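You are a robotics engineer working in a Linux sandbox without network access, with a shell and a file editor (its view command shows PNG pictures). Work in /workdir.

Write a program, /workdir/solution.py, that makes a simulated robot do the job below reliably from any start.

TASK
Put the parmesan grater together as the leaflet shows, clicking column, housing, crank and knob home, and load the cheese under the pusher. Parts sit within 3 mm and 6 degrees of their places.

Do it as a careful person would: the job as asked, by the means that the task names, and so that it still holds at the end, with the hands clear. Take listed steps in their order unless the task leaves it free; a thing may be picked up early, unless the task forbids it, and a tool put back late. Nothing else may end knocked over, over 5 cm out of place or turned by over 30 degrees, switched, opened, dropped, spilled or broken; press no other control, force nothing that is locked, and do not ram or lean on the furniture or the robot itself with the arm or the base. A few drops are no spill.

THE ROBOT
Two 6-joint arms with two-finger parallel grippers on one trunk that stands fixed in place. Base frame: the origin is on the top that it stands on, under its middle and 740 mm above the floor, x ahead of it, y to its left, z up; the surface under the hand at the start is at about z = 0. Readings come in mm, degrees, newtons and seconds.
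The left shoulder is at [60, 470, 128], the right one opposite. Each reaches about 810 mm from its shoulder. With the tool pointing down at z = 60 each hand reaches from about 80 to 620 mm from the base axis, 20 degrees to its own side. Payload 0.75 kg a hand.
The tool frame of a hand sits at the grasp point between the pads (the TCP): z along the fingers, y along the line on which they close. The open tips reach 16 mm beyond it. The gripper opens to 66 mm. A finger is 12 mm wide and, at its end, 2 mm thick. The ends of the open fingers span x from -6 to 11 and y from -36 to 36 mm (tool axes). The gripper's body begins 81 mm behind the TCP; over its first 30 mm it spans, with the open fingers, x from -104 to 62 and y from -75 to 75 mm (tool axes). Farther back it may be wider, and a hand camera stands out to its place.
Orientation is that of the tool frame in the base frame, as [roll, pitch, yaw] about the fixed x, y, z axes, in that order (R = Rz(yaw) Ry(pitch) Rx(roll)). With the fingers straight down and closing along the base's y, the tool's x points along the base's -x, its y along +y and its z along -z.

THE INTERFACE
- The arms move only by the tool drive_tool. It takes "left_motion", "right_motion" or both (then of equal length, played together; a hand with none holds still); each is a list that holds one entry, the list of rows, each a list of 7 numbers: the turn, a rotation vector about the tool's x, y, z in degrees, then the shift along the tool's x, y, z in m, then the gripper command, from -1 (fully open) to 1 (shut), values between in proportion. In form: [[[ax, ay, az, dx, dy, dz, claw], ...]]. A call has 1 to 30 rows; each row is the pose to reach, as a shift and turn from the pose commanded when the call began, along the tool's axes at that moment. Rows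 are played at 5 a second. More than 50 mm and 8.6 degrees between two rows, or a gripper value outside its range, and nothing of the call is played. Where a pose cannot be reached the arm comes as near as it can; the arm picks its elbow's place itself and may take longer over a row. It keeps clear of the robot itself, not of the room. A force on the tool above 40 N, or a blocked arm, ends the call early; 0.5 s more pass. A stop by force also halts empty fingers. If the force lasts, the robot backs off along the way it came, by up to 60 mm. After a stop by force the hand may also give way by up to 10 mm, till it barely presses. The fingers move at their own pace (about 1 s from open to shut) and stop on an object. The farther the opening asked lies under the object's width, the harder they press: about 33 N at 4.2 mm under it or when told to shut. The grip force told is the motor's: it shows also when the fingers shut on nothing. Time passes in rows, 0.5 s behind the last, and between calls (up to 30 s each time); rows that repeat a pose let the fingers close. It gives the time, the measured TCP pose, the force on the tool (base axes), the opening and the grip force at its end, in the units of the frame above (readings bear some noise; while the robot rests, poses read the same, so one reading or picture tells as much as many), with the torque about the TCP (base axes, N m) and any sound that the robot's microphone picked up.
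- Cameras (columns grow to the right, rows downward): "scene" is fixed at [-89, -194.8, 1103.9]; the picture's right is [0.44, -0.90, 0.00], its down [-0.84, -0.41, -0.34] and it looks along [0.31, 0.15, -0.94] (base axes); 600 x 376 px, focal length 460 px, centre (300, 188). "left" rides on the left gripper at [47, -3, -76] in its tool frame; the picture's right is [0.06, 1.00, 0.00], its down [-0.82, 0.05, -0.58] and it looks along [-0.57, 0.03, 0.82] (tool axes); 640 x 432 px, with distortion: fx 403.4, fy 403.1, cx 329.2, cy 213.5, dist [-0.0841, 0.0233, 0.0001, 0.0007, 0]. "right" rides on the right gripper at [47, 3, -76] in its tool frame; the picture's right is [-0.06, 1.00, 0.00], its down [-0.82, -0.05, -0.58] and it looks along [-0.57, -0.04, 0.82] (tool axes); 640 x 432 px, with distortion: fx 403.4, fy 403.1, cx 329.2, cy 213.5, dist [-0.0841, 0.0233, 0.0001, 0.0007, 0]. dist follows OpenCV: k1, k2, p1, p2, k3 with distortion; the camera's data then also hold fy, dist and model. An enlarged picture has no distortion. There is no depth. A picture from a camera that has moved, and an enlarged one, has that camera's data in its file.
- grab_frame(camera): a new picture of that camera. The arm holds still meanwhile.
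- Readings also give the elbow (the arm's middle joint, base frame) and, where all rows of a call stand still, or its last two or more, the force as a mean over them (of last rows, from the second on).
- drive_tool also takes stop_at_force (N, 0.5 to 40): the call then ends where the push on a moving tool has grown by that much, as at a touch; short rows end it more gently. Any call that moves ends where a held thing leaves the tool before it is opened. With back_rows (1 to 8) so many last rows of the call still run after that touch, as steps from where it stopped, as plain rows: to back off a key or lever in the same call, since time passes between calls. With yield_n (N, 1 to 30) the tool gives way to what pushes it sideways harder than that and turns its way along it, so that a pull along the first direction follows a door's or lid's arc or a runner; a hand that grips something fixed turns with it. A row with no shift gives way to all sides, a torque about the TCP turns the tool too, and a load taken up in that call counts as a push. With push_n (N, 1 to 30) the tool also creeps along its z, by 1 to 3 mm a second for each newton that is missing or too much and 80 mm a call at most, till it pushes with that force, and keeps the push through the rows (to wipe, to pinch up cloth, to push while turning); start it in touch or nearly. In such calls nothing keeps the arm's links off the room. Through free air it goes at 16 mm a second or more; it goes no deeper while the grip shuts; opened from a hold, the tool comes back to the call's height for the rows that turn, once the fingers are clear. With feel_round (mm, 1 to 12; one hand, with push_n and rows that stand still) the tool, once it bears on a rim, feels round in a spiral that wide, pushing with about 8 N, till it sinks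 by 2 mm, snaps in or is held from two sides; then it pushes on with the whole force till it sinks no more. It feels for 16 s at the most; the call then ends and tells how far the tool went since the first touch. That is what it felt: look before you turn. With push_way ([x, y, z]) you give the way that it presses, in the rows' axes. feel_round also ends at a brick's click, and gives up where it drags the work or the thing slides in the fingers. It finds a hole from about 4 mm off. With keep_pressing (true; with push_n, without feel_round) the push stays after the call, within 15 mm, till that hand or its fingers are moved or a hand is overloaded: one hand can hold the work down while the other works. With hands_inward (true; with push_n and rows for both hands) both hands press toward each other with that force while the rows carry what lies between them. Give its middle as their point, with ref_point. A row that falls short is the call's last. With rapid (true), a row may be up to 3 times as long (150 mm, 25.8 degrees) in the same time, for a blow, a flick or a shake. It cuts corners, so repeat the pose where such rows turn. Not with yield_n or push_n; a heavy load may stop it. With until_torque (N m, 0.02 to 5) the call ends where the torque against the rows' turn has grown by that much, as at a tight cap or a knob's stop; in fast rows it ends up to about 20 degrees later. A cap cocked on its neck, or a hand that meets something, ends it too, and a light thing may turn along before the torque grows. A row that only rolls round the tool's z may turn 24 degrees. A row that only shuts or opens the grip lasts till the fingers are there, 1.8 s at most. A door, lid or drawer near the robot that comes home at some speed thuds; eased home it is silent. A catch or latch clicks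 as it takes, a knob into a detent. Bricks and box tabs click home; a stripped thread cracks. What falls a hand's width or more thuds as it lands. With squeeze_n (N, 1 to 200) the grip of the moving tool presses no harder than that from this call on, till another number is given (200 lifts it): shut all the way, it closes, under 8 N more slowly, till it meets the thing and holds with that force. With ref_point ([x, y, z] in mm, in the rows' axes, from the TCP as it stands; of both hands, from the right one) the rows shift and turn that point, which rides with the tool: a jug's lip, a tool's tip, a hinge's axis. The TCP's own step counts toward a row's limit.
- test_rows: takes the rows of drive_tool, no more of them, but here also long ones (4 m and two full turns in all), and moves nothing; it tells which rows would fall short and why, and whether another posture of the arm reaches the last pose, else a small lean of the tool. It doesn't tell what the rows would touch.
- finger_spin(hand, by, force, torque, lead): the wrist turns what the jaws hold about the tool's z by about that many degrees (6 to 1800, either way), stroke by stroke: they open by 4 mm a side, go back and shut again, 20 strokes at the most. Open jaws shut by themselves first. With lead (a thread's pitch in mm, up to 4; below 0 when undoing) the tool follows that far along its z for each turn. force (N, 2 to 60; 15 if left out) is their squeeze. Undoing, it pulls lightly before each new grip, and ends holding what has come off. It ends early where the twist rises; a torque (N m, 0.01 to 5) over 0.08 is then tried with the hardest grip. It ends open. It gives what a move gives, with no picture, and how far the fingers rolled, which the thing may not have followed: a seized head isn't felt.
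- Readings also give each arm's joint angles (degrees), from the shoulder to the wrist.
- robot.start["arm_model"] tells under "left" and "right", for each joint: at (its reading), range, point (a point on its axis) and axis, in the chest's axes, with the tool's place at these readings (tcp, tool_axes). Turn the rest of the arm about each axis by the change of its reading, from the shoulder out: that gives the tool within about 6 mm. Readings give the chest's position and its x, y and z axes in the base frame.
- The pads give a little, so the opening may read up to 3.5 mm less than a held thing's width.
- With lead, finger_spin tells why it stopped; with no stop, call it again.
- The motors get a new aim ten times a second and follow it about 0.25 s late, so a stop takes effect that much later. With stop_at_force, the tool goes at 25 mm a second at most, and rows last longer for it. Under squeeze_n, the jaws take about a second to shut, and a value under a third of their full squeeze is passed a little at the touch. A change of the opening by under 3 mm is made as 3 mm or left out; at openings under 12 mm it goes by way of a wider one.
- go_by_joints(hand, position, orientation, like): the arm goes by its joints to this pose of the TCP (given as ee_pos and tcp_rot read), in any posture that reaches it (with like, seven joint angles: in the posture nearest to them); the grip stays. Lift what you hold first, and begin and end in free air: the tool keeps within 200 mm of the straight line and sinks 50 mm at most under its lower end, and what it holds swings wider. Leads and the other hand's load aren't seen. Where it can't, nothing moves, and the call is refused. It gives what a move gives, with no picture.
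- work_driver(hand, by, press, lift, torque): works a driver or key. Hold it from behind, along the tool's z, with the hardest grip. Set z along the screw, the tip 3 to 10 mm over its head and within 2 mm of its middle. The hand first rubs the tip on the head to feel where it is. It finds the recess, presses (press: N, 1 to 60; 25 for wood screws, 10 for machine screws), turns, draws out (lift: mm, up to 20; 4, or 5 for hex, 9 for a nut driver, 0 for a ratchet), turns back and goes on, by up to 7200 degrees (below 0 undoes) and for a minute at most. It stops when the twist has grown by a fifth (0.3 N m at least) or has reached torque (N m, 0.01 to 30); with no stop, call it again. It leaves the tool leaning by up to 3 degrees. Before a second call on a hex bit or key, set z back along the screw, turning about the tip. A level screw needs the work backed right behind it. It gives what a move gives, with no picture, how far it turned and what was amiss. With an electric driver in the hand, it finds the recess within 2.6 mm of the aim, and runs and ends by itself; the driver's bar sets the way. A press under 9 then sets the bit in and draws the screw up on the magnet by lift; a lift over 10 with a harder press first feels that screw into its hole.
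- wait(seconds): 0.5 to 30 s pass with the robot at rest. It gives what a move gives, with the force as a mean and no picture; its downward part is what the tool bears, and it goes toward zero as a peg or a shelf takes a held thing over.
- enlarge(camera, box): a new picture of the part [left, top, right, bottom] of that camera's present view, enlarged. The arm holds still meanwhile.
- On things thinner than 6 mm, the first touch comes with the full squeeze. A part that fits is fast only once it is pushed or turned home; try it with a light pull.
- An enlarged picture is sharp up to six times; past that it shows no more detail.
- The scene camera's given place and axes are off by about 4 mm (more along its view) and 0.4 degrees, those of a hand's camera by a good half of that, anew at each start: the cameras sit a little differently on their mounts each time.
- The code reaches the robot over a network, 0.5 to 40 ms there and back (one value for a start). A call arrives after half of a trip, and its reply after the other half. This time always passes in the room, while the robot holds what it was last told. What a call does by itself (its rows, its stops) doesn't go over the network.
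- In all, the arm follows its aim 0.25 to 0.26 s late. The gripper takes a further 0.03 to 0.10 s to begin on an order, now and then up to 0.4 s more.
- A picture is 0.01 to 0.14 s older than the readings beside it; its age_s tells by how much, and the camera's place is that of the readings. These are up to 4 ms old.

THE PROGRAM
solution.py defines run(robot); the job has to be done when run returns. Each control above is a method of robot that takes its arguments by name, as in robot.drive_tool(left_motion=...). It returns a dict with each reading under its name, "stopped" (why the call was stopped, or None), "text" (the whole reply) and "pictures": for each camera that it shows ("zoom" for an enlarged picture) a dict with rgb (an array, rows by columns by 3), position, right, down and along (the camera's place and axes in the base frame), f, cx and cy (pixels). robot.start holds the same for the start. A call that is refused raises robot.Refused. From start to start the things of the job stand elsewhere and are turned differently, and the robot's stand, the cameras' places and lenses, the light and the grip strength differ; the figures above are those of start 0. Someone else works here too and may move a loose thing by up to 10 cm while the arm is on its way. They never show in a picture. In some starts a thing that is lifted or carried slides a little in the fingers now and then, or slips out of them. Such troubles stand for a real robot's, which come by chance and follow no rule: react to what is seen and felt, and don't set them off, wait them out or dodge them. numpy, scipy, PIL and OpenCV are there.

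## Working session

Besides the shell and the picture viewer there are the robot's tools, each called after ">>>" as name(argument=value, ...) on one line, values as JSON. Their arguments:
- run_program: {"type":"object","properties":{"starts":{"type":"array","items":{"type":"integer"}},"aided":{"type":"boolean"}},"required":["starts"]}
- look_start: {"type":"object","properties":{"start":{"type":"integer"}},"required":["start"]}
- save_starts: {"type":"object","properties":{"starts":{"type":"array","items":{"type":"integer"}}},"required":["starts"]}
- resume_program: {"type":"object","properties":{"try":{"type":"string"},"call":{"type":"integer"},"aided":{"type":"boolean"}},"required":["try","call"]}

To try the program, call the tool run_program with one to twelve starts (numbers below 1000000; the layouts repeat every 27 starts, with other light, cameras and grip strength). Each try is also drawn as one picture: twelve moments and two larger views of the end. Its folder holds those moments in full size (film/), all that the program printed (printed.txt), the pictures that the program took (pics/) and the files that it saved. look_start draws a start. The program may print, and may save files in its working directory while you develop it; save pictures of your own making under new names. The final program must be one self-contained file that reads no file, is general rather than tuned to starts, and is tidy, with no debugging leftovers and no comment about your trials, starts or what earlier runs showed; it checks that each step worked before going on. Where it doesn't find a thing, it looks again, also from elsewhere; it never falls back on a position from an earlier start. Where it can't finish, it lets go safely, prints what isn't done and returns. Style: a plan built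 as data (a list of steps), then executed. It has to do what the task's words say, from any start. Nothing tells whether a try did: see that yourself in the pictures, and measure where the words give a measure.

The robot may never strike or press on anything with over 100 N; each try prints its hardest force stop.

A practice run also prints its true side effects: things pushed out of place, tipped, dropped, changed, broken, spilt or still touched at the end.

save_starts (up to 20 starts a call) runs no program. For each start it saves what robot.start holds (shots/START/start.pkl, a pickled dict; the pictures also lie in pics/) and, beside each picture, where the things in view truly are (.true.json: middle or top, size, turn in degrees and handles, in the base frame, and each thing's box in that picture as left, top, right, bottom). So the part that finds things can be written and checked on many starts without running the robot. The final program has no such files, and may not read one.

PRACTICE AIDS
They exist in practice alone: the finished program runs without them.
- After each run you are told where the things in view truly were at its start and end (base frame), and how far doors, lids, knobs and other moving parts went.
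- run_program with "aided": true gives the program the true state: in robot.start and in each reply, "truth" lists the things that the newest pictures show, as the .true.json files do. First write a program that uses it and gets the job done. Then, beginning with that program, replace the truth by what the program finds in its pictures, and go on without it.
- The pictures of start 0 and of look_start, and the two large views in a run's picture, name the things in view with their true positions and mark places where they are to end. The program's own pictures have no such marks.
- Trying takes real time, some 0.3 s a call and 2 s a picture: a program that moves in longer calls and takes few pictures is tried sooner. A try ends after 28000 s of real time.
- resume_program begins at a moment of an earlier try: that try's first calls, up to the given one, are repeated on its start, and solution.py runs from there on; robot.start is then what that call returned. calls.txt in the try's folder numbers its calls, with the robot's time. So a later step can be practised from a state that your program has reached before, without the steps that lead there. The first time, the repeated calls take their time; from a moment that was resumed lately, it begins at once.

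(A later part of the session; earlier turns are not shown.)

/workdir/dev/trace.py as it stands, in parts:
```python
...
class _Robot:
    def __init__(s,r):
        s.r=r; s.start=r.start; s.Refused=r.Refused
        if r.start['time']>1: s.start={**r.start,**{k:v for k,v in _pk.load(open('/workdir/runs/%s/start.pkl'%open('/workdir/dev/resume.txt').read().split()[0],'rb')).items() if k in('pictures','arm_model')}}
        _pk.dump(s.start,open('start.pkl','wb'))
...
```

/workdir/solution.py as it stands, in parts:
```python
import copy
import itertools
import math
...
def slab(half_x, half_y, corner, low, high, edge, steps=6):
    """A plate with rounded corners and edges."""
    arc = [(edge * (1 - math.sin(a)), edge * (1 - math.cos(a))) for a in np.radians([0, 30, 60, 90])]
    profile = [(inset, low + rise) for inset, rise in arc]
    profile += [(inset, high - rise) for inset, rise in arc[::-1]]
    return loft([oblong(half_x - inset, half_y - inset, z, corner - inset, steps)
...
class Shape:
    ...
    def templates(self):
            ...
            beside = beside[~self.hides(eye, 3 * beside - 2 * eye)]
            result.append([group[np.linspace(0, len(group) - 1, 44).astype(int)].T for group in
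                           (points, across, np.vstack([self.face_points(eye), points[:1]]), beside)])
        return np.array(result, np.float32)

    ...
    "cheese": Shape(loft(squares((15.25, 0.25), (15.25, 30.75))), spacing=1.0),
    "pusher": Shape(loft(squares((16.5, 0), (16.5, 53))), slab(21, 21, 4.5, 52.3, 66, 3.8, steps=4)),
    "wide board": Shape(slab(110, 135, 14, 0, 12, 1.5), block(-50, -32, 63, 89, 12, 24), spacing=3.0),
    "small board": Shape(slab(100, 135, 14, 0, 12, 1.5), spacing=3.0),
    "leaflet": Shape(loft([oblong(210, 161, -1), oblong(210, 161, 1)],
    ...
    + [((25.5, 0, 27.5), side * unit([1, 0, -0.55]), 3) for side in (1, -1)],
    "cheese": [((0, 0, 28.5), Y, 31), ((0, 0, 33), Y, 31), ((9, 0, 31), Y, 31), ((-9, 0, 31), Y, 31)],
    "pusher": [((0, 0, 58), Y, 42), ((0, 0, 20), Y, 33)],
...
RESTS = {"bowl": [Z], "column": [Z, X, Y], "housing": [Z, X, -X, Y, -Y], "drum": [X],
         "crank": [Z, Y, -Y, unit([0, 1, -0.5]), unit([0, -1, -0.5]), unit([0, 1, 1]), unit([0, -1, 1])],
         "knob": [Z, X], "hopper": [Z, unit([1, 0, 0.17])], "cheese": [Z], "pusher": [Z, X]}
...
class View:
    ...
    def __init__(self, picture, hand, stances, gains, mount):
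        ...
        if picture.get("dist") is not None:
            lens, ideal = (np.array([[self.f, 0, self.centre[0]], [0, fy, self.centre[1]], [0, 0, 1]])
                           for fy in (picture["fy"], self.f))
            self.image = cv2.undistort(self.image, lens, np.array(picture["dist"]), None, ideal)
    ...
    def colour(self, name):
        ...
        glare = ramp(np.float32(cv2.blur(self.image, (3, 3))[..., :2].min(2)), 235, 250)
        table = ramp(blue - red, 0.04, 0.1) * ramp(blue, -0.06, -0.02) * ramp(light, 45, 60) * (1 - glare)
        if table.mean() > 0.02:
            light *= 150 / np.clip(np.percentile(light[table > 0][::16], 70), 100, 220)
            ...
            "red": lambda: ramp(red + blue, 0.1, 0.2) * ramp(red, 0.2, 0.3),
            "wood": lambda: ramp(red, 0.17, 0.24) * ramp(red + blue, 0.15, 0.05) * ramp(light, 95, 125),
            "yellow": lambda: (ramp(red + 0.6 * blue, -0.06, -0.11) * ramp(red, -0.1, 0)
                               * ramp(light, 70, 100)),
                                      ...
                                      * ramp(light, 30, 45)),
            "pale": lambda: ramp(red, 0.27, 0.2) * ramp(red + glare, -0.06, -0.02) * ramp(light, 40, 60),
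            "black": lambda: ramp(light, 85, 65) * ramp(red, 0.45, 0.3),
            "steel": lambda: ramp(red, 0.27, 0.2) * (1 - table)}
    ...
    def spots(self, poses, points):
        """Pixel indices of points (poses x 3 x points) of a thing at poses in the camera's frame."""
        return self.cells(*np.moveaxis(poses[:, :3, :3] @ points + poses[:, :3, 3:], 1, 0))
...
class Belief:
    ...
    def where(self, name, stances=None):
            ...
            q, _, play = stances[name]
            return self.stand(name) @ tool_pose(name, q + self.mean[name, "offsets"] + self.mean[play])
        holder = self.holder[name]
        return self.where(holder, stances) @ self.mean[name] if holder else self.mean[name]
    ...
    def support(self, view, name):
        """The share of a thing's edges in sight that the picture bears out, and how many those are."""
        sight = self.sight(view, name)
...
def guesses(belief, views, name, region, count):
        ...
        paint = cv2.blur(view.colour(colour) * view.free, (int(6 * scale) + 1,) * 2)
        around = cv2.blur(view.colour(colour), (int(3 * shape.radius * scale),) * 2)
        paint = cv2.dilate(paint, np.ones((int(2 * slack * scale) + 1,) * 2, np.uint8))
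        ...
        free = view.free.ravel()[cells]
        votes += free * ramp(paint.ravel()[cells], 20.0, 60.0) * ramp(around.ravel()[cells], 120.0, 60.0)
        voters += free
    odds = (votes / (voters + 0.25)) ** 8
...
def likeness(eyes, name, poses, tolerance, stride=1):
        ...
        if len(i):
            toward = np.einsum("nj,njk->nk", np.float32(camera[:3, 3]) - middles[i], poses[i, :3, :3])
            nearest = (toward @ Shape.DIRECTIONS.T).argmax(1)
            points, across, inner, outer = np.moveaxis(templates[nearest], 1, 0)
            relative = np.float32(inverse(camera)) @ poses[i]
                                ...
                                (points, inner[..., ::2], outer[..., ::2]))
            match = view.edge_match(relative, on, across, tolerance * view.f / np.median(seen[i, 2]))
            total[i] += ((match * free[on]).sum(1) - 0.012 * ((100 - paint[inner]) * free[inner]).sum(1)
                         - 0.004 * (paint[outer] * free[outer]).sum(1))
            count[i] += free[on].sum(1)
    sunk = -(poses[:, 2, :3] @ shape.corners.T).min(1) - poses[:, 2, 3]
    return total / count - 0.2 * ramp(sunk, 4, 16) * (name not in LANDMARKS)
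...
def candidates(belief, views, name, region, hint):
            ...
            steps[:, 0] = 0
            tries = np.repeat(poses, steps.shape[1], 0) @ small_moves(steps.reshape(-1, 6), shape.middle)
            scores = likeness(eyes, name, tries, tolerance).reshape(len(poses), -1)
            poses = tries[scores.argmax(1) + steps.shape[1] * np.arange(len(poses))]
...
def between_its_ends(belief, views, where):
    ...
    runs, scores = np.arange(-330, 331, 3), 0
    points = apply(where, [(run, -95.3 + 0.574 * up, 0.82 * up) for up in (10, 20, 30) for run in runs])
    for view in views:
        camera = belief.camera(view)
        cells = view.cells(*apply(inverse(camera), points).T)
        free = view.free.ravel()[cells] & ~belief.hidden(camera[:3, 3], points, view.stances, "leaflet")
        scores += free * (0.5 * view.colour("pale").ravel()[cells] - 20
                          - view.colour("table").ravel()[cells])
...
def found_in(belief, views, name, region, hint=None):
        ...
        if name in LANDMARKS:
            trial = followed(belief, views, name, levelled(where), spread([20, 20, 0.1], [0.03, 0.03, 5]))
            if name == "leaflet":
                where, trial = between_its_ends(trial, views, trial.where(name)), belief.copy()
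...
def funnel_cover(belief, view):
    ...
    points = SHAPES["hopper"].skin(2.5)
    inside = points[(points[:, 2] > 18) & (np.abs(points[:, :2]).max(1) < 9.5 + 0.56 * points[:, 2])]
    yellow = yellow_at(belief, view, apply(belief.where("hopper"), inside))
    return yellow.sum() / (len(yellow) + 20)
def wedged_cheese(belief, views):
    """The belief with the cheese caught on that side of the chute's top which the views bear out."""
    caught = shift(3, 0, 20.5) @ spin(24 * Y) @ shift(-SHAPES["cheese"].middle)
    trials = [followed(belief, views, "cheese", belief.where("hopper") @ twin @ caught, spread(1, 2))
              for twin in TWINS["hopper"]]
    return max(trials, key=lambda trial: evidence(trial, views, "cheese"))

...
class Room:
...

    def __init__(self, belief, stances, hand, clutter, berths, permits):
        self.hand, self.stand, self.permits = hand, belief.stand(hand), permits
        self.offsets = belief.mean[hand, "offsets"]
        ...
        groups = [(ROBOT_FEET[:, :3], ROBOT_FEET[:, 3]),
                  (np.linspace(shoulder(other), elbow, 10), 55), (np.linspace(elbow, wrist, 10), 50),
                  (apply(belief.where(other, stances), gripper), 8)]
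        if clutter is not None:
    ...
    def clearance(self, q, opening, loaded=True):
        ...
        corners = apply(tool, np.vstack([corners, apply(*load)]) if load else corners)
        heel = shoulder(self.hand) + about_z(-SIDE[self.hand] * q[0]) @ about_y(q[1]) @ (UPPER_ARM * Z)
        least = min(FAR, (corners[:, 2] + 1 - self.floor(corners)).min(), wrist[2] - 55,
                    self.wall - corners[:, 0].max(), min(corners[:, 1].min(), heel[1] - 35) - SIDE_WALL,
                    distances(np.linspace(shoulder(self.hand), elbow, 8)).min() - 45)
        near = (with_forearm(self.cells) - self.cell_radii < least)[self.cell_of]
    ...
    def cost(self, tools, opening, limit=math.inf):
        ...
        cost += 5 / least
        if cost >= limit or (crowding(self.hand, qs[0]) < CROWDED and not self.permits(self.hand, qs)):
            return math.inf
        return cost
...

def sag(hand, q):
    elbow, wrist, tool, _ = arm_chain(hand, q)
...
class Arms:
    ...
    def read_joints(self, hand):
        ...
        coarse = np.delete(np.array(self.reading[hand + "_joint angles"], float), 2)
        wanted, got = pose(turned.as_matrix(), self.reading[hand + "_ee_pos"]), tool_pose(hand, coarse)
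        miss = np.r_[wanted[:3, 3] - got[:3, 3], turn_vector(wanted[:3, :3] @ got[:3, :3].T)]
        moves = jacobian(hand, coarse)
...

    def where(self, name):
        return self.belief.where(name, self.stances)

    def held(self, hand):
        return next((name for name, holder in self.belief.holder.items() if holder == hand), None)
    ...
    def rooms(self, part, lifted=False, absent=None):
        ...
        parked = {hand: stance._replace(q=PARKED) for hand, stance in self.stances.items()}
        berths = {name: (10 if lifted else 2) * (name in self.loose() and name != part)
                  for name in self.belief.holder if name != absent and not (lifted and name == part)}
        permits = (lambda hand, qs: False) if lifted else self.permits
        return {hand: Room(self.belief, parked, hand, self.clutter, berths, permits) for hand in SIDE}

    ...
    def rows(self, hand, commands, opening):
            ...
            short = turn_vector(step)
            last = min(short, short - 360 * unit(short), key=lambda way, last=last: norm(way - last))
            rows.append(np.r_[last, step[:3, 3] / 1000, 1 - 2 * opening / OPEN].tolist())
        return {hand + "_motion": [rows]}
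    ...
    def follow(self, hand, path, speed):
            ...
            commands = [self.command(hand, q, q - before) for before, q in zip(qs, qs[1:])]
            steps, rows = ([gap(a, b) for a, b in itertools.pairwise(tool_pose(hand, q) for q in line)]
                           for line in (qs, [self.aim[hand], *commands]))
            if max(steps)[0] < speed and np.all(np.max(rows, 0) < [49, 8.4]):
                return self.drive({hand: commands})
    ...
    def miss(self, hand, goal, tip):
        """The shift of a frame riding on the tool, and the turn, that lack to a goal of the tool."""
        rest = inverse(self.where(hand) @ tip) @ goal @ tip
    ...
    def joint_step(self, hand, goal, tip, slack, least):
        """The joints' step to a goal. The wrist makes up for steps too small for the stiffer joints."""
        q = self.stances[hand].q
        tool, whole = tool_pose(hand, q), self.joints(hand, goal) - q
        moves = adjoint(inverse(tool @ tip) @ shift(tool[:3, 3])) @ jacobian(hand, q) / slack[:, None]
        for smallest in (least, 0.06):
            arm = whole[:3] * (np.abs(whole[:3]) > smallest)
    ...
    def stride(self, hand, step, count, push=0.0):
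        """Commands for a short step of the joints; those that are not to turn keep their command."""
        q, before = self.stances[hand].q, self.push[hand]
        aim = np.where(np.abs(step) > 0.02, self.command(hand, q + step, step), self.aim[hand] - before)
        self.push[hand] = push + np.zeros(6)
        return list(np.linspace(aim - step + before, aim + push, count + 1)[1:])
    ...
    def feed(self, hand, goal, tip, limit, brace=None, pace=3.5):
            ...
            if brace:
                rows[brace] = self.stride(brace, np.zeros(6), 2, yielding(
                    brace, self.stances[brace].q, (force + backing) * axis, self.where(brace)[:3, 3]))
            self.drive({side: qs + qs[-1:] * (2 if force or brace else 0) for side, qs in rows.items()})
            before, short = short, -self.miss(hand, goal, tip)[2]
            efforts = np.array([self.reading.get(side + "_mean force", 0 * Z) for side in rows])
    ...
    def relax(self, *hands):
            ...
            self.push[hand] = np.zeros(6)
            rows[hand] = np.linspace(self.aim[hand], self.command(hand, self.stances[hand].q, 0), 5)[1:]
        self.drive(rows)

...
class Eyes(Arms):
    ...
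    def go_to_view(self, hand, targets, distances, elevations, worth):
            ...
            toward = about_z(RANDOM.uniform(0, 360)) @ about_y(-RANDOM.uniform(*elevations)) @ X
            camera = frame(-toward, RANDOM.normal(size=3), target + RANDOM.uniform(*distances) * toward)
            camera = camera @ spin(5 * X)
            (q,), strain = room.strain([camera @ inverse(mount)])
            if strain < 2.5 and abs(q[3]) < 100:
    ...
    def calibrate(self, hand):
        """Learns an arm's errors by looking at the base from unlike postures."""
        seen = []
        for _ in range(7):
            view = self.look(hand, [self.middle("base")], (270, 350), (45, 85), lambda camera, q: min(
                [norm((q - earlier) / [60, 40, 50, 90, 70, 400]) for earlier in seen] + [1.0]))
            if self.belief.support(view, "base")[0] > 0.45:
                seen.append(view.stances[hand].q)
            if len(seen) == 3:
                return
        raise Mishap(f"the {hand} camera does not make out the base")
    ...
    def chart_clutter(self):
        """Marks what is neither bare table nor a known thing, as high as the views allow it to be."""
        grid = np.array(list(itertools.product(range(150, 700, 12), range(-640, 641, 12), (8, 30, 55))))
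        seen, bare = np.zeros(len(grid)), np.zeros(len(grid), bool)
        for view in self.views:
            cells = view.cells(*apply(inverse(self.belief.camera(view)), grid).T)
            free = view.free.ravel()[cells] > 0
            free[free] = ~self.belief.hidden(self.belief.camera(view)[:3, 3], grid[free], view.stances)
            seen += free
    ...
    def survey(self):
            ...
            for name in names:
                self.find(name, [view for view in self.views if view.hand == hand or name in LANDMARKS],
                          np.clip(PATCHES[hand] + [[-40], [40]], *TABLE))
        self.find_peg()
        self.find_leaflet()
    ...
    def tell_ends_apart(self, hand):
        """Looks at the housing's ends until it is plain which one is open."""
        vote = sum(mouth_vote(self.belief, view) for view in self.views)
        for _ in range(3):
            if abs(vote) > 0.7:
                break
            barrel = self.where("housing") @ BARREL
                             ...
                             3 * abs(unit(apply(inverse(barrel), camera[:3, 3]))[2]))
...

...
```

```bash
cd /workdir && cp -r src /tmp/src_022 && cat > /tmp/e.py <<'EOF'
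import sys; sys.path.insert(0,'/workdir/dev')
from ed import ed
ed('b',
'''    arc = [(edge * (1 - math.sin(a)), edge * (1 - math.cos(a))) for a in np.radians([0, 30, 60, 90])]
''','''    arc = [(edge * (1 - math.sin(a)), edge * (1 - math.cos(a)))
           for a in np.radians([0, 30, 60, 90])]
''',
'''            result.append([group[np.linspace(0, len(group) - 1, 44).astype(int)].T for group in
                           (points, across, np.vstack([self.face_points(eye), points[:1]]), beside)])
''','''            on_faces = np.vstack([self.face_points(eye), points[:1]])
            result.append([group[np.linspace(0, len(group) - 1, 44).astype(int)].T
                           for group in (points, across, on_faces, beside)])
''')
ed('c',
'''(16.5, 53))), slab(21''','''(16.5, 53))),
                    slab(21''',
'''block(-50, -32, 63, 89, 12, 24), spacing=3.0)''','''block(-50, -32, 63, 89, 12, 24),
                        spacing=3.0)''',
'''[((0, 0, 28.5), Y, 31), ((0, 0, 33), Y, 31), ((9, 0, 31), Y, 31), ((-9, 0, 31), Y, 31)]''',
'''[((x, 0, z), Y, 31) for x, z in ((0, 28.5), (0, 33), (9, 31), (-9, 31))]''',
'''[Z, Y, -Y, unit([0, 1, -0.5]), unit([0, -1, -0.5]), unit([0, 1, 1]), unit([0, -1, 1])]''',
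'''[Z] + [unit([0, y, z]) for z in (0, -0.5, 1) for y in (1, -1)]''')
ed('d',
'''            lens, ideal = (np.array([[self.f, 0, self.centre[0]], [0, fy, self.centre[1]], [0, 0, 1]])
''','''            cx, cy = self.centre
            lens, ideal = (np.array([[self.f, 0, cx], [0, fy, cy], [0, 0, 1]])
''',
'''        table = ramp(blue - red, 0.04, 0.1) * ramp(blue, -0.06, -0.02) * ramp(light, 45, 60) * (1 - glare)
''','''        table = (ramp(blue - red, 0.04, 0.1) * ramp(blue, -0.06, -0.02) * ramp(light, 45, 60)
                 * (1 - glare))
''',
'''lambda: ramp(red, 0.17, 0.24) * ramp(red + blue, 0.15, 0.05) * ramp(light, 95, 125),
''','''lambda: (ramp(red, 0.17, 0.24) * ramp(red + blue, 0.15, 0.05)
                             * ramp(light, 95, 125)),
''',
'''lambda: ramp(red, 0.27, 0.2) * ramp(red + glare, -0.06, -0.02) * ramp(light, 40, 60),
''','''lambda: (ramp(red, 0.27, 0.2) * ramp(red + glare, -0.06, -0.02)
                             * ramp(light, 40, 60)),
''',
'''Pixel indices of points (poses x 3 x points) of a thing at poses in the camera's frame.''',
'''Pixel indices of a thing's points (poses x 3 x points) at poses in the camera's frame.''')
ed('e',
'''            return self.stand(name) @ tool_pose(name, q + self.mean[name, "offsets"] + self.mean[play])
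''','''            q = q + self.mean[name, "offsets"] + self.mean[play]
            return self.stand(name) @ tool_pose(name, q)
''',
'''The share of a thing's edges in sight that the picture bears out, and how many those are.''',
'''The share of a thing's visible edges that a view bears out, and the share in sight.''')
ed('f',
'''        votes += free * ramp(paint.ravel()[cells], 20.0, 60.0) * ramp(around.ravel()[cells], 120.0, 60.0)
''','''        votes += (free * ramp(paint.ravel()[cells], 20.0, 60.0)
                  * ramp(nearby.ravel()[cells], 120.0, 60.0))
''',
'''        around = cv2.blur(''','''        nearby = cv2.blur(''',
'''            toward = np.einsum("nj,njk->nk", np.float32(camera[:3, 3]) - middles[i], poses[i, :3, :3])
''','''            toward = np.einsum("nj,njk->nk", np.float32(camera[:3, 3]) - middles[i],
                               poses[i, :3, :3])
''',
'''            match = view.edge_match(relative, on, across, tolerance * view.f / np.median(seen[i, 2]))
            total[i] += ((match * free[on]).sum(1) - 0.012 * ((100 - paint[inner]) * free[inner]).sum(1)
''','''            match = view.edge_match(relative, on, across,
                                    tolerance * view.f / np.median(seen[i, 2]))
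            total[i] += ((match * free[on]).sum(1)
                         - 0.012 * ((100 - paint[inner]) * free[inner]).sum(1)
''',
'''            tries = np.repeat(poses, steps.shape[1], 0) @ small_moves(steps.reshape(-1, 6), shape.middle)
''','''            tries = (np.repeat(poses, steps.shape[1], 0)
                     @ small_moves(steps.reshape(-1, 6), shape.middle))
''',
'''0.82 * up) for up in (10, 20, 30) for run in runs])''','''0.82 * up)
                           for up in (10, 20, 30) for run in runs])''',
'''        free = view.free.ravel()[cells] & ~belief.hidden(camera[:3, 3], points, view.stances, "leaflet")
''','''        hidden = belief.hidden(camera[:3, 3], points, view.stances, "leaflet")
        free = view.free.ravel()[cells] & ~hidden
''',
'''levelled(where), spread([20, 20, 0.1]''','''levelled(where),
                             spread([20, 20, 0.1]''',
'''    inside = points[(points[:, 2] > 18) & (np.abs(points[:, :2]).max(1) < 9.5 + 0.56 * points[:, 2])]
''','''    out, up = np.abs(points[:, :2]).max(1), points[:, 2]
    inside = points[(up > 18) & (out < 9.5 + 0.56 * up)]
''',
'''The belief with the cheese caught on that side of the chute's top which the views bear out.''',
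'''The belief with the cheese caught on the side of the chute's top that the views bear out.''',
'''    trials = [followed(belief, views, "cheese", belief.where("hopper") @ twin @ caught, spread(1, 2))
              for twin in TWINS["hopper"]]
''','''    trials = [followed(belief, views, "cheese", belief.where("hopper") @ twin @ caught,
                       spread(1, 2)) for twin in TWINS["hopper"]]
''')
ed('g',
'''elbow, 10), 55), (np.linspace(elbow, wrist, 10), 50),''','''elbow, 10), 55),
                  (np.linspace(elbow, wrist, 10), 50),''',
'''        heel = shoulder(self.hand) + about_z(-SIDE[self.hand] * q[0]) @ about_y(q[1]) @ (UPPER_ARM * Z)
''','''        upper_arm = about_z(-SIDE[self.hand] * q[0]) @ about_y(q[1])
        heel = shoulder(self.hand) + upper_arm @ (UPPER_ARM * Z)
''',
'''corners[:, 0].max(), min(corners[:, 1].min()''','''corners[:, 0].max(),
                    min(corners[:, 1].min()''',
'''        if cost >= limit or (crowding(self.hand, qs[0]) < CROWDED and not self.permits(self.hand, qs)):
''','''        crowded = crowding(self.hand, qs[0]) < CROWDED
        if cost >= limit or (crowded and not self.permits(self.hand, qs)):
''')
ed('h',
'''        wanted, got = pose(turned.as_matrix(), self.reading[hand + "_ee_pos"]), tool_pose(hand, coarse)
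''','''        wanted = pose(turned.as_matrix(), self.reading[hand + "_ee_pos"])
        got = tool_pose(hand, coarse)
''',
'''    def where(self, name):
        return''','''    def where(self, name):
        if name not in SIDE and name not in self.belief.holder:
            raise Mishap(f"the {name} has been lost from sight")
        return''',
'''        berths = {name: (10 if lifted else 2) * (name in self.loose() and name != part)
                  for name in self.belief.holder if name != absent and not (lifted and name == part)}
''','''        gone = (absent, part if lifted else None)
        berths = {name: (10 if lifted else 2) * (name in self.loose() and name != part)
                  for name in self.belief.holder if name not in gone}
''',
'''berths, permits) for hand in SIDE}''','''berths, permits)
                for hand in SIDE}''',
'''            last = min(short, short - 360 * unit(short), key=lambda way, last=last: norm(way - last))
''','''            long = short - 360 * unit(short)
            last = short if norm(short - last) <= norm(long - last) else long
''',
'''            steps, rows = ([gap(a, b) for a, b in itertools.pairwise(tool_pose(hand, q) for q in line)]
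                           for line in (qs, [self.aim[hand], *commands]))
''','''            steps, rows = tool_steps(hand, qs), tool_steps(hand, [self.aim[hand], *commands])
''',
'''def sag(hand, q):''','''def tool_steps(hand, qs):
    """The tool's shift and turn from each posture to the next."""
    return [gap(a, b) for a, b in itertools.pairwise(tool_pose(hand, q) for q in qs)]


def sag(hand, q):''',
'''The shift of a frame riding on the tool, and the turn, that lack to a goal of the tool.''',
'''The shift and turn that a frame riding on the tool lacks to a goal of the tool.''',
'''The joints' step to a goal. The wrist makes up for steps too small for the stiffer joints.''',
'''The joints' step to a goal. The wrist makes up for steps too small for the others.''',
'''        moves = adjoint(inverse(tool @ tip) @ shift(tool[:3, 3])) @ jacobian(hand, q) / slack[:, None]
''','''        to_tip = adjoint(inverse(tool @ tip) @ shift(tool[:3, 3]))
        moves = to_tip @ jacobian(hand, q) / slack[:, None]
''',
'''Commands for a short step of the joints; those that are not to turn keep their command.''',
'''Commands for a short step of the joints; those that are not to turn keep theirs.''',
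'''self.command(hand, q + step, step), self.aim[hand] - before)''','''self.command(hand, q + step, step),
                       self.aim[hand] - before)''',
'''                rows[brace] = self.stride(brace, np.zeros(6), 2, yielding(
                    brace, self.stances[brace].q, (force + backing) * axis, self.where(brace)[:3, 3]))
            self.drive({side: qs + qs[-1:] * (2 if force or brace else 0) for side, qs in rows.items()})
''','''                against = yielding(brace, self.stances[brace].q, (force + backing) * axis,
                                   self.where(brace)[:3, 3])
                rows[brace] = self.stride(brace, np.zeros(6), 2, against)
            dwell = 2 if force or brace else 0
            self.drive({side: qs + qs[-1:] * dwell for side, qs in rows.items()})
''',
'''            rows[hand] = np.linspace(self.aim[hand], self.command(hand, self.stances[hand].q, 0), 5)[1:]
''','''            eased = self.command(hand, self.stances[hand].q, 0)
            rows[hand] = np.linspace(self.aim[hand], eased, 5)[1:]
''')
ed('i',
'''            camera = frame(-toward, RANDOM.normal(size=3), target + RANDOM.uniform(*distances) * toward)
            camera = camera @ spin(5 * X)
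''','''            camera = frame(-toward, RANDOM.normal(size=3),
                           target + RANDOM.uniform(*distances) * toward) @ spin(5 * X)
''',
'''        seen = []
        for _ in range(7):
            view = self.look(hand, [self.middle("base")], (270, 350), (45, 85), lambda camera, q: min(
                [norm((q - earlier) / [60, 40, 50, 90, 70, 400]) for earlier in seen] + [1.0]))
''','''        seen = []

        def novelty(camera, q):
            return min([norm((q - before) / [60, 40, 50, 90, 70, 400]) for before in seen] + [1.0])

        for _ in range(7):
            view = self.look(hand, [self.middle("base")], (270, 350), (45, 85), novelty)
''',
'''Marks what is neither bare table nor a known thing, as high as the views allow it to be.''',
'''Marks what is neither bare table nor a known thing, as high as the views let it be.''',
'''range(-640, 641, 12), (8, 30, 55))))''','''range(-640, 641, 12),
                                               (8, 30, 55))))''',
'''            cells = view.cells(*apply(inverse(self.belief.camera(view)), grid).T)
''','''            camera = self.belief.camera(view)
            cells = view.cells(*apply(inverse(camera), grid).T)
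''',
'''~self.belief.hidden(self.belief.camera(view)[:3, 3], grid[free]''','''~self.belief.hidden(camera[:3, 3], grid[free]''',
'''                self.find(name, [view for view in self.views if view.hand == hand or name in LANDMARKS],
                          np.clip(PATCHES[hand] + [[-40], [40]], *TABLE))
''','''                views = [view for view in self.views if view.hand == hand or name in LANDMARKS]
                self.find(name, views, np.clip(PATCHES[hand] + [[-40], [40]], *TABLE))
''',
'''        vote = sum(mouth_vote(self.belief, view) for view in self.views)
        for''','''        vote = sum(mouth_vote(self.belief, view) for view in self.views)

        def end_on(camera, q):
            return 3 * abs(unit(apply(inverse(self.where("housing") @ BARREL), camera[:3, 3]))[2])

        for''',
'''(25, 90), lambda camera, q, barrel=barrel:
                             3 * abs(unit(apply(inverse(barrel), camera[:3, 3]))[2]))
''','''(25, 90), end_on)
''')
ed('j',
'''            self.settle(hand, self.where(name) @ grasp @ shift(0, 0, -back), ON_PADS, spread(slack, 2))
''','''            goal = self.where(name) @ grasp @ shift(0, 0, -back)
            self.settle(hand, goal, ON_PADS, spread(slack, 2))
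''',
'''        room, tool = self.room(hand), self.where(hand)

        def worth''','''        room, tool, opening = self.room(hand), self.where(hand), self.stances[hand].opening

        def worth''',
'''room.clearance(q, self.stances[hand].opening), 6)''','''room.clearance(q, opening), 6)''',
'''@ Z for lean in (30, 60) for yaw in''','''@ Z
                      for lean in (30, 60) for yaw in''',
'''                spots.append((norm(spot - self.middle(name)) - 3 * min(space, 70), [*spot[:2], levels[0]]))
''','''                cost = norm(spot - self.middle(name)) - 3 * min(space, 70)
                spots.append((cost, [*spot[:2], levels[0]]))
''',
'''The best way found to take a part and put it down; onward rates the pose it is left in.''',
'''The best way found to take a part and put it down; onward rates how it then lies.''',
'''                best = cheapest([best, Regrip(cost + onward(there, best.cost - cost), hold, there @ tool)])
''','''                cost += onward(there, best.cost - cost)
                best = cheapest([best, Regrip(cost, hold, there @ tool)])
''',
('# A step of the leaflet. hands','Step = namedtuple'),'''# A step of the leaflet.
#   hands: those that may do it             mate: the part that it goes on
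#   depth: how far it goes in (mm)          lead: from how far before that it is lined up (mm)
#   push: the most that takes it home (N)   braced: the other hand holds the drum against the push
#   drop: how high it is let go (mm)        squeeze: the hardest grip that it gets (N)
''',
'''        return room.best_hold(step.part, seat, grasp, way_out=(step.depth + step.lead) * seat[:3, 2])
''','''        way_out = (step.depth + step.lead) * seat[:3, 2]
        return room.best_hold(step.part, seat, grasp, way_out=way_out)
''',
'''The best hold for a step; and, if that is better, a regrip or a part to set aside first.''',
'''The best hold for a step and, if that is better, a regrip or a part to set aside.''',
'''            view = self.snap(watcher, apply(self.place(step), (step.depth + step.drop + 20) * Z), 80)
''','''            entrance = apply(self.place(step), (step.depth + step.drop + 20) * Z)
            view = self.snap(watcher, entrance, 80)
''',
'''grasp, hold.cost - grasp.cost, way_out=0 * Z)''','''grasp, hold.cost - grasp.cost,
                                    way_out=0 * Z)''',
('                fallen = shift(0, 0, 6 -','            elif name and not (own'),
'''                lowest = apply(self.where(name), SHAPES[name].corners)[:, 2].min()
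                over = own and self.misfit(step)[0] < 10 and (self.place(step)[2, 2] > 0.9
                                                              or self.started(step))
                fallen = self.place(step) if over else shift(0, 0, 6 - lowest) @ self.where(name)
                self.belief.put(name, fallen, spread(3, 3))
''',
'''            except Mishap as mishap:
                LOG("MISHAP"''','''            except (Mishap, self.robot.Refused, np.linalg.LinAlgError) as mishap:
                LOG("MISHAP"''')
ed('a','import copy\n','''"""Puts the parmesan grater together and loads it.

The hands' cameras find each part by laying its shape on their pictures; the same pictures correct
the soft arms' readings. PLAN, at the end of the file, lists the leaflet's steps. Each is checked,
by its click or by sight, before the next begins, and is tried again if it went wrong.
"""
import copy
''')
EOF
python /tmp/e.py && dev/build.sh final && python dev/lint.py; awk 'length>100{print NR": "$0}' solution.py; diff <(python -c "
import ast;print(ast.unparse(ast.parse(open('/tmp/final_022.py').read())))") <(python -c "
import ast;print(ast.unparse(ast.parse(open('solution.py').read())))") | grep -v '"""' | grep '^[<>]' | cut -c1-170 | head -120
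```

```text
2497 solution.py
long 0 max 100
unused local novelty {'camera'}
unused local end_on {'q'}
undefined set()
suspect []
> 
> The hands' cameras find each part by laying its shape on their pictures; the same pictures correct
> the soft arms' readings. PLAN, at the end of the file, lists the leaflet's steps. Each is checked,
> by its click or by sight, before the next begins, and is tried again if it went wrong.
<             result.append([group[np.linspace(0, len(group) - 1, 44).astype(int)].T for group in (points, across, np.vstack([self.face_points(eye), points[:1]]), beside)
>             on_faces = np.vstack([self.face_points(eye), points[:1]])
>             result.append([group[np.linspace(0, len(group) - 1, 44).astype(int)].T for group in (points, across, on_faces, beside)])
< PINCHES = {'bowl': [((45.0, 0, 37), side * unit([1, 0, -0.2]), 3) for side in (1, -1)], 'column': [((0, 0, z), line, width) for z in (55, 42) for line, width in ((X, 30
< RESTS = {'bowl': [Z], 'column': [Z, X, Y], 'housing': [Z, X, -X, Y, -Y], 'drum': [X], 'crank': [Z, Y, -Y, unit([0, 1, -0.5]), unit([0, -1, -0.5]), unit([0, 1, 1]), unit
> PINCHES = {'bowl': [((45.0, 0, 37), side * unit([1, 0, -0.2]), 3) for side in (1, -1)], 'column': [((0, 0, z), line, width) for z in (55, 42) for line, width in ((X, 30
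> RESTS = {'bowl': [Z], 'column': [Z, X, Y], 'housing': [Z, X, -X, Y, -Y], 'drum': [X], 'crank': [Z] + [unit([0, y, z]) for z in (0, -0.5, 1) for y in (1, -1)], 'knob': [
<             lens, ideal = (np.array([[self.f, 0, self.centre[0]], [0, fy, self.centre[1]], [0, 0, 1]]) for fy in (picture['fy'], self.f))
>             cx, cy = self.centre
>             lens, ideal = (np.array([[self.f, 0, cx], [0, fy, cy], [0, 0, 1]]) for fy in (picture['fy'], self.f))
<             return self.stand(name) @ tool_pose(name, q + self.mean[name, 'offsets'] + self.mean[play])
>             q = q + self.mean[name, 'offsets'] + self.mean[play]
>             return self.stand(name) @ tool_pose(name, q)
<         around = cv2.blur(view.colour(colour), (int(3 * shape.radius * scale),) * 2)
>         nearby = cv2.blur(view.colour(colour), (int(3 * shape.radius * scale),) * 2)
<         votes += free * ramp(paint.ravel()[cells], 20.0, 60.0) * ramp(around.ravel()[cells], 120.0, 60.0)
>         votes += free * ramp(paint.ravel()[cells], 20.0, 60.0) * ramp(nearby.ravel()[cells], 120.0, 60.0)
<         free = view.free.ravel()[cells] & ~belief.hidden(camera[:3, 3], points, view.stances, 'leaflet')
>         hidden = belief.hidden(camera[:3, 3], points, view.stances, 'leaflet')
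>         free = view.free.ravel()[cells] & ~hidden
<     inside = points[(points[:, 2] > 18) & (np.abs(points[:, :2]).max(1) < 9.5 + 0.56 * points[:, 2])]
>     out, up = (np.abs(points[:, :2]).max(1), points[:, 2])
>     inside = points[(up > 18) & (out < 9.5 + 0.56 * up)]
<         heel = shoulder(self.hand) + about_z(-SIDE[self.hand] * q[0]) @ about_y(q[1]) @ (UPPER_ARM * Z)
>         upper_arm = about_z(-SIDE[self.hand] * q[0]) @ about_y(q[1])
>         heel = shoulder(self.hand) + upper_arm @ (UPPER_ARM * Z)
<         if cost >= limit or (crowding(self.hand, qs[0]) < CROWDED and (not self.permits(self.hand, qs))):
>         crowded = crowding(self.hand, qs[0]) < CROWDED
>         if cost >= limit or (crowded and (not self.permits(self.hand, qs))):
> def tool_steps(hand, qs):
>     return [gap(a, b) for a, b in itertools.pairwise((tool_pose(hand, q) for q in qs))]
> 
<         wanted, got = (pose(turned.as_matrix(), self.reading[hand + '_ee_pos']), tool_pose(hand, coarse))
>         wanted = pose(turned.as_matrix(), self.reading[hand + '_ee_pos'])
>         got = tool_pose(hand, coarse)
>         if name not in SIDE and name not in self.belief.holder:
>             raise Mishap(f'the {name} has been lost from sight')
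<         berths = {name: (10 if lifted else 2) * (name in self.loose() and name != part) for name in self.belief.holder if name != absent and (not (lifted and name == pa
>         gone = (absent, part if lifted else None)
>         berths = {name: (10 if lifted else 2) * (name in self.loose() and name != part) for name in self.belief.holder if name not in gone}
<             last = min(short, short - 360 * unit(short), key=lambda way, last=last: norm(way - last))
>             long = short - 360 * unit(short)
>             last = short if norm(short - last) <= norm(long - last) else long
<             steps, rows = ([gap(a, b) for a, b in itertools.pairwise((tool_pose(hand, q) for q in line))] for line in (qs, [self.aim[hand], *commands]))
>             steps, rows = (tool_steps(hand, qs), tool_steps(hand, [self.aim[hand], *commands]))
<         moves = adjoint(inverse(tool @ tip) @ shift(tool[:3, 3])) @ jacobian(hand, q) / slack[:, None]
>         to_tip = adjoint(inverse(tool @ tip) @ shift(tool[:3, 3]))
>         moves = to_tip @ jacobian(hand, q) / slack[:, None]
<                 rows[brace] = self.stride(brace, np.zeros(6), 2, yielding(brace, self.stances[brace].q, (force + backing) * axis, self.where(brace)[:3, 3]))
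<             self.drive({side: qs + qs[-1:] * (2 if force or brace else 0) for side, qs in rows.items()})
>                 against = yielding(brace, self.stances[brace].q, (force + backing) * axis, self.where(brace)[:3, 3])
>                 rows[brace] = self.stride(brace, np.zeros(6), 2, against)
>             dwell = 2 if force or brace else 0
>             self.drive({side: qs + qs[-1:] * dwell for side, qs in rows.items()})
<             rows[hand] = np.linspace(self.aim[hand], self.command(hand, self.stances[hand].q, 0), 5)[1:]
>             eased = self.command(hand, self.stances[hand].q, 0)
>             rows[hand] = np.linspace(self.aim[hand], eased, 5)[1:]
<             camera = frame(-toward, RANDOM.normal(size=3), target + RANDOM.uniform(*distances) * toward)
<             camera = camera @ spin(5 * X)
>             camera = frame(-toward, RANDOM.normal(size=3), target + RANDOM.uniform(*distances) * toward) @ spin(5 * X)
> 
>         def novelty(camera, q):
>             return min([norm((q - before) / [60, 40, 50, 90, 70, 400]) for before in seen] + [1.0])
<             view = self.look(hand, [self.middle('base')], (270, 350), (45, 85), lambda camera, q: min([norm((q - earlier) / [60, 40, 50, 90, 70, 400]) for earlier in se
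>             view = self.look(hand, [self.middle('base')], (270, 350), (45, 85), novelty)
<             cells = view.cells(*apply(inverse(self.belief.camera(view)), grid).T)
>             camera = self.belief.camera(view)
>             cells = view.cells(*apply(inverse(camera), grid).T)
<             free[free] = ~self.belief.hidden(self.belief.camera(view)[:3, 3], grid[free], view.stances)
>             free[free] = ~self.belief.hidden(camera[:3, 3], grid[free], view.stances)
<                 self.find(name, [view for view in self.views if view.hand == hand or name in LANDMARKS], np.clip(PATCHES[hand] + [[-40], [40]], *TABLE))
>                 views = [view for view in self.views if view.hand == hand or name in LANDMARKS]
>                 self.find(name, views, np.clip(PATCHES[hand] + [[-40], [40]], *TABLE))
> 
>         def end_on(camera, q):
>             return 3 * abs(unit(apply(inverse(self.where('housing') @ BARREL), camera[:3, 3]))[2])
<             view = self.look(hand, [barrel[:3, 3]], (190, 300), (25, 90), lambda camera, q, barrel=barrel: 3 * abs(unit(apply(inverse(barrel), camera[:3, 3]))[2]))
>             view = self.look(hand, [barrel[:3, 3]], (190, 300), (25, 90), end_on)
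<             self.settle(hand, self.where(name) @ grasp @ shift(0, 0, -back), ON_PADS, spread(slack, 2))
>             goal = self.where(name) @ grasp @ shift(0, 0, -back)
>             self.settle(hand, goal, ON_PADS, spread(slack, 2))
<         room, tool = (self.room(hand), self.where(hand))
>         room, tool, opening = (self.room(hand), self.where(hand), self.stances[hand].opening)
<             return 10 * way[2] + sum((min(room.clearance(q, self.stances[hand].opening), 6) for q in qs))
>             return 10 * way[2] + sum((min(room.clearance(q, opening), 6) for q in qs))
<                 spots.append((norm(spot - self.middle(name)) - 3 * min(space, 70), [*spot[:2], levels[0]]))
>                 cost = norm(spot - self.middle(name)) - 3 * min(space, 70)
>                 spots.append((cost, [*spot[:2], levels[0]]))
<                 best = cheapest([best, Regrip(cost + onward(there, best.cost - cost), hold, there @ tool)])
>                 cost += onward(there, best.cost - cost)
>                 best = cheapest([best, Regrip(cost, hold, there @ tool)])
<         return room.best_hold(step.part, seat, grasp, way_out=(step.depth + step.lead) * seat[:3, 2])
>         way_out = (step.depth + step.lead) * seat[:3, 2]
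>         return room.best_hold(step.part, seat, grasp, way_out=way_out)
<             view = self.snap(watcher, apply(self.place(step), (step.depth + step.drop + 20) * Z), 80)
>             entrance = apply(self.place(step), (step.depth + step.drop + 20) * Z)
>             view = self.snap(watcher, entrance, 80)
<                 fallen = shift(0, 0, 6 - apply(self.where(name), SHAPES[name].corners)[:, 2].min())
>                 lowest = apply(self.where(name), SHAPES[name].corners)[:, 2].min()
<                 self.belief.put(name, self.place(step) if over else fallen @ self.where(name), spread(3, 3))
>                 fallen = self.place(step) if over else shift(0, 0, 6 - lowest) @ self.where(name)
>                 self.belief.put(name, fallen, spread(3, 3))
<             except Mishap as mishap:
>             except (Mishap, self.robot.Refused, np.linalg.LinAlgError) as mishap:
```

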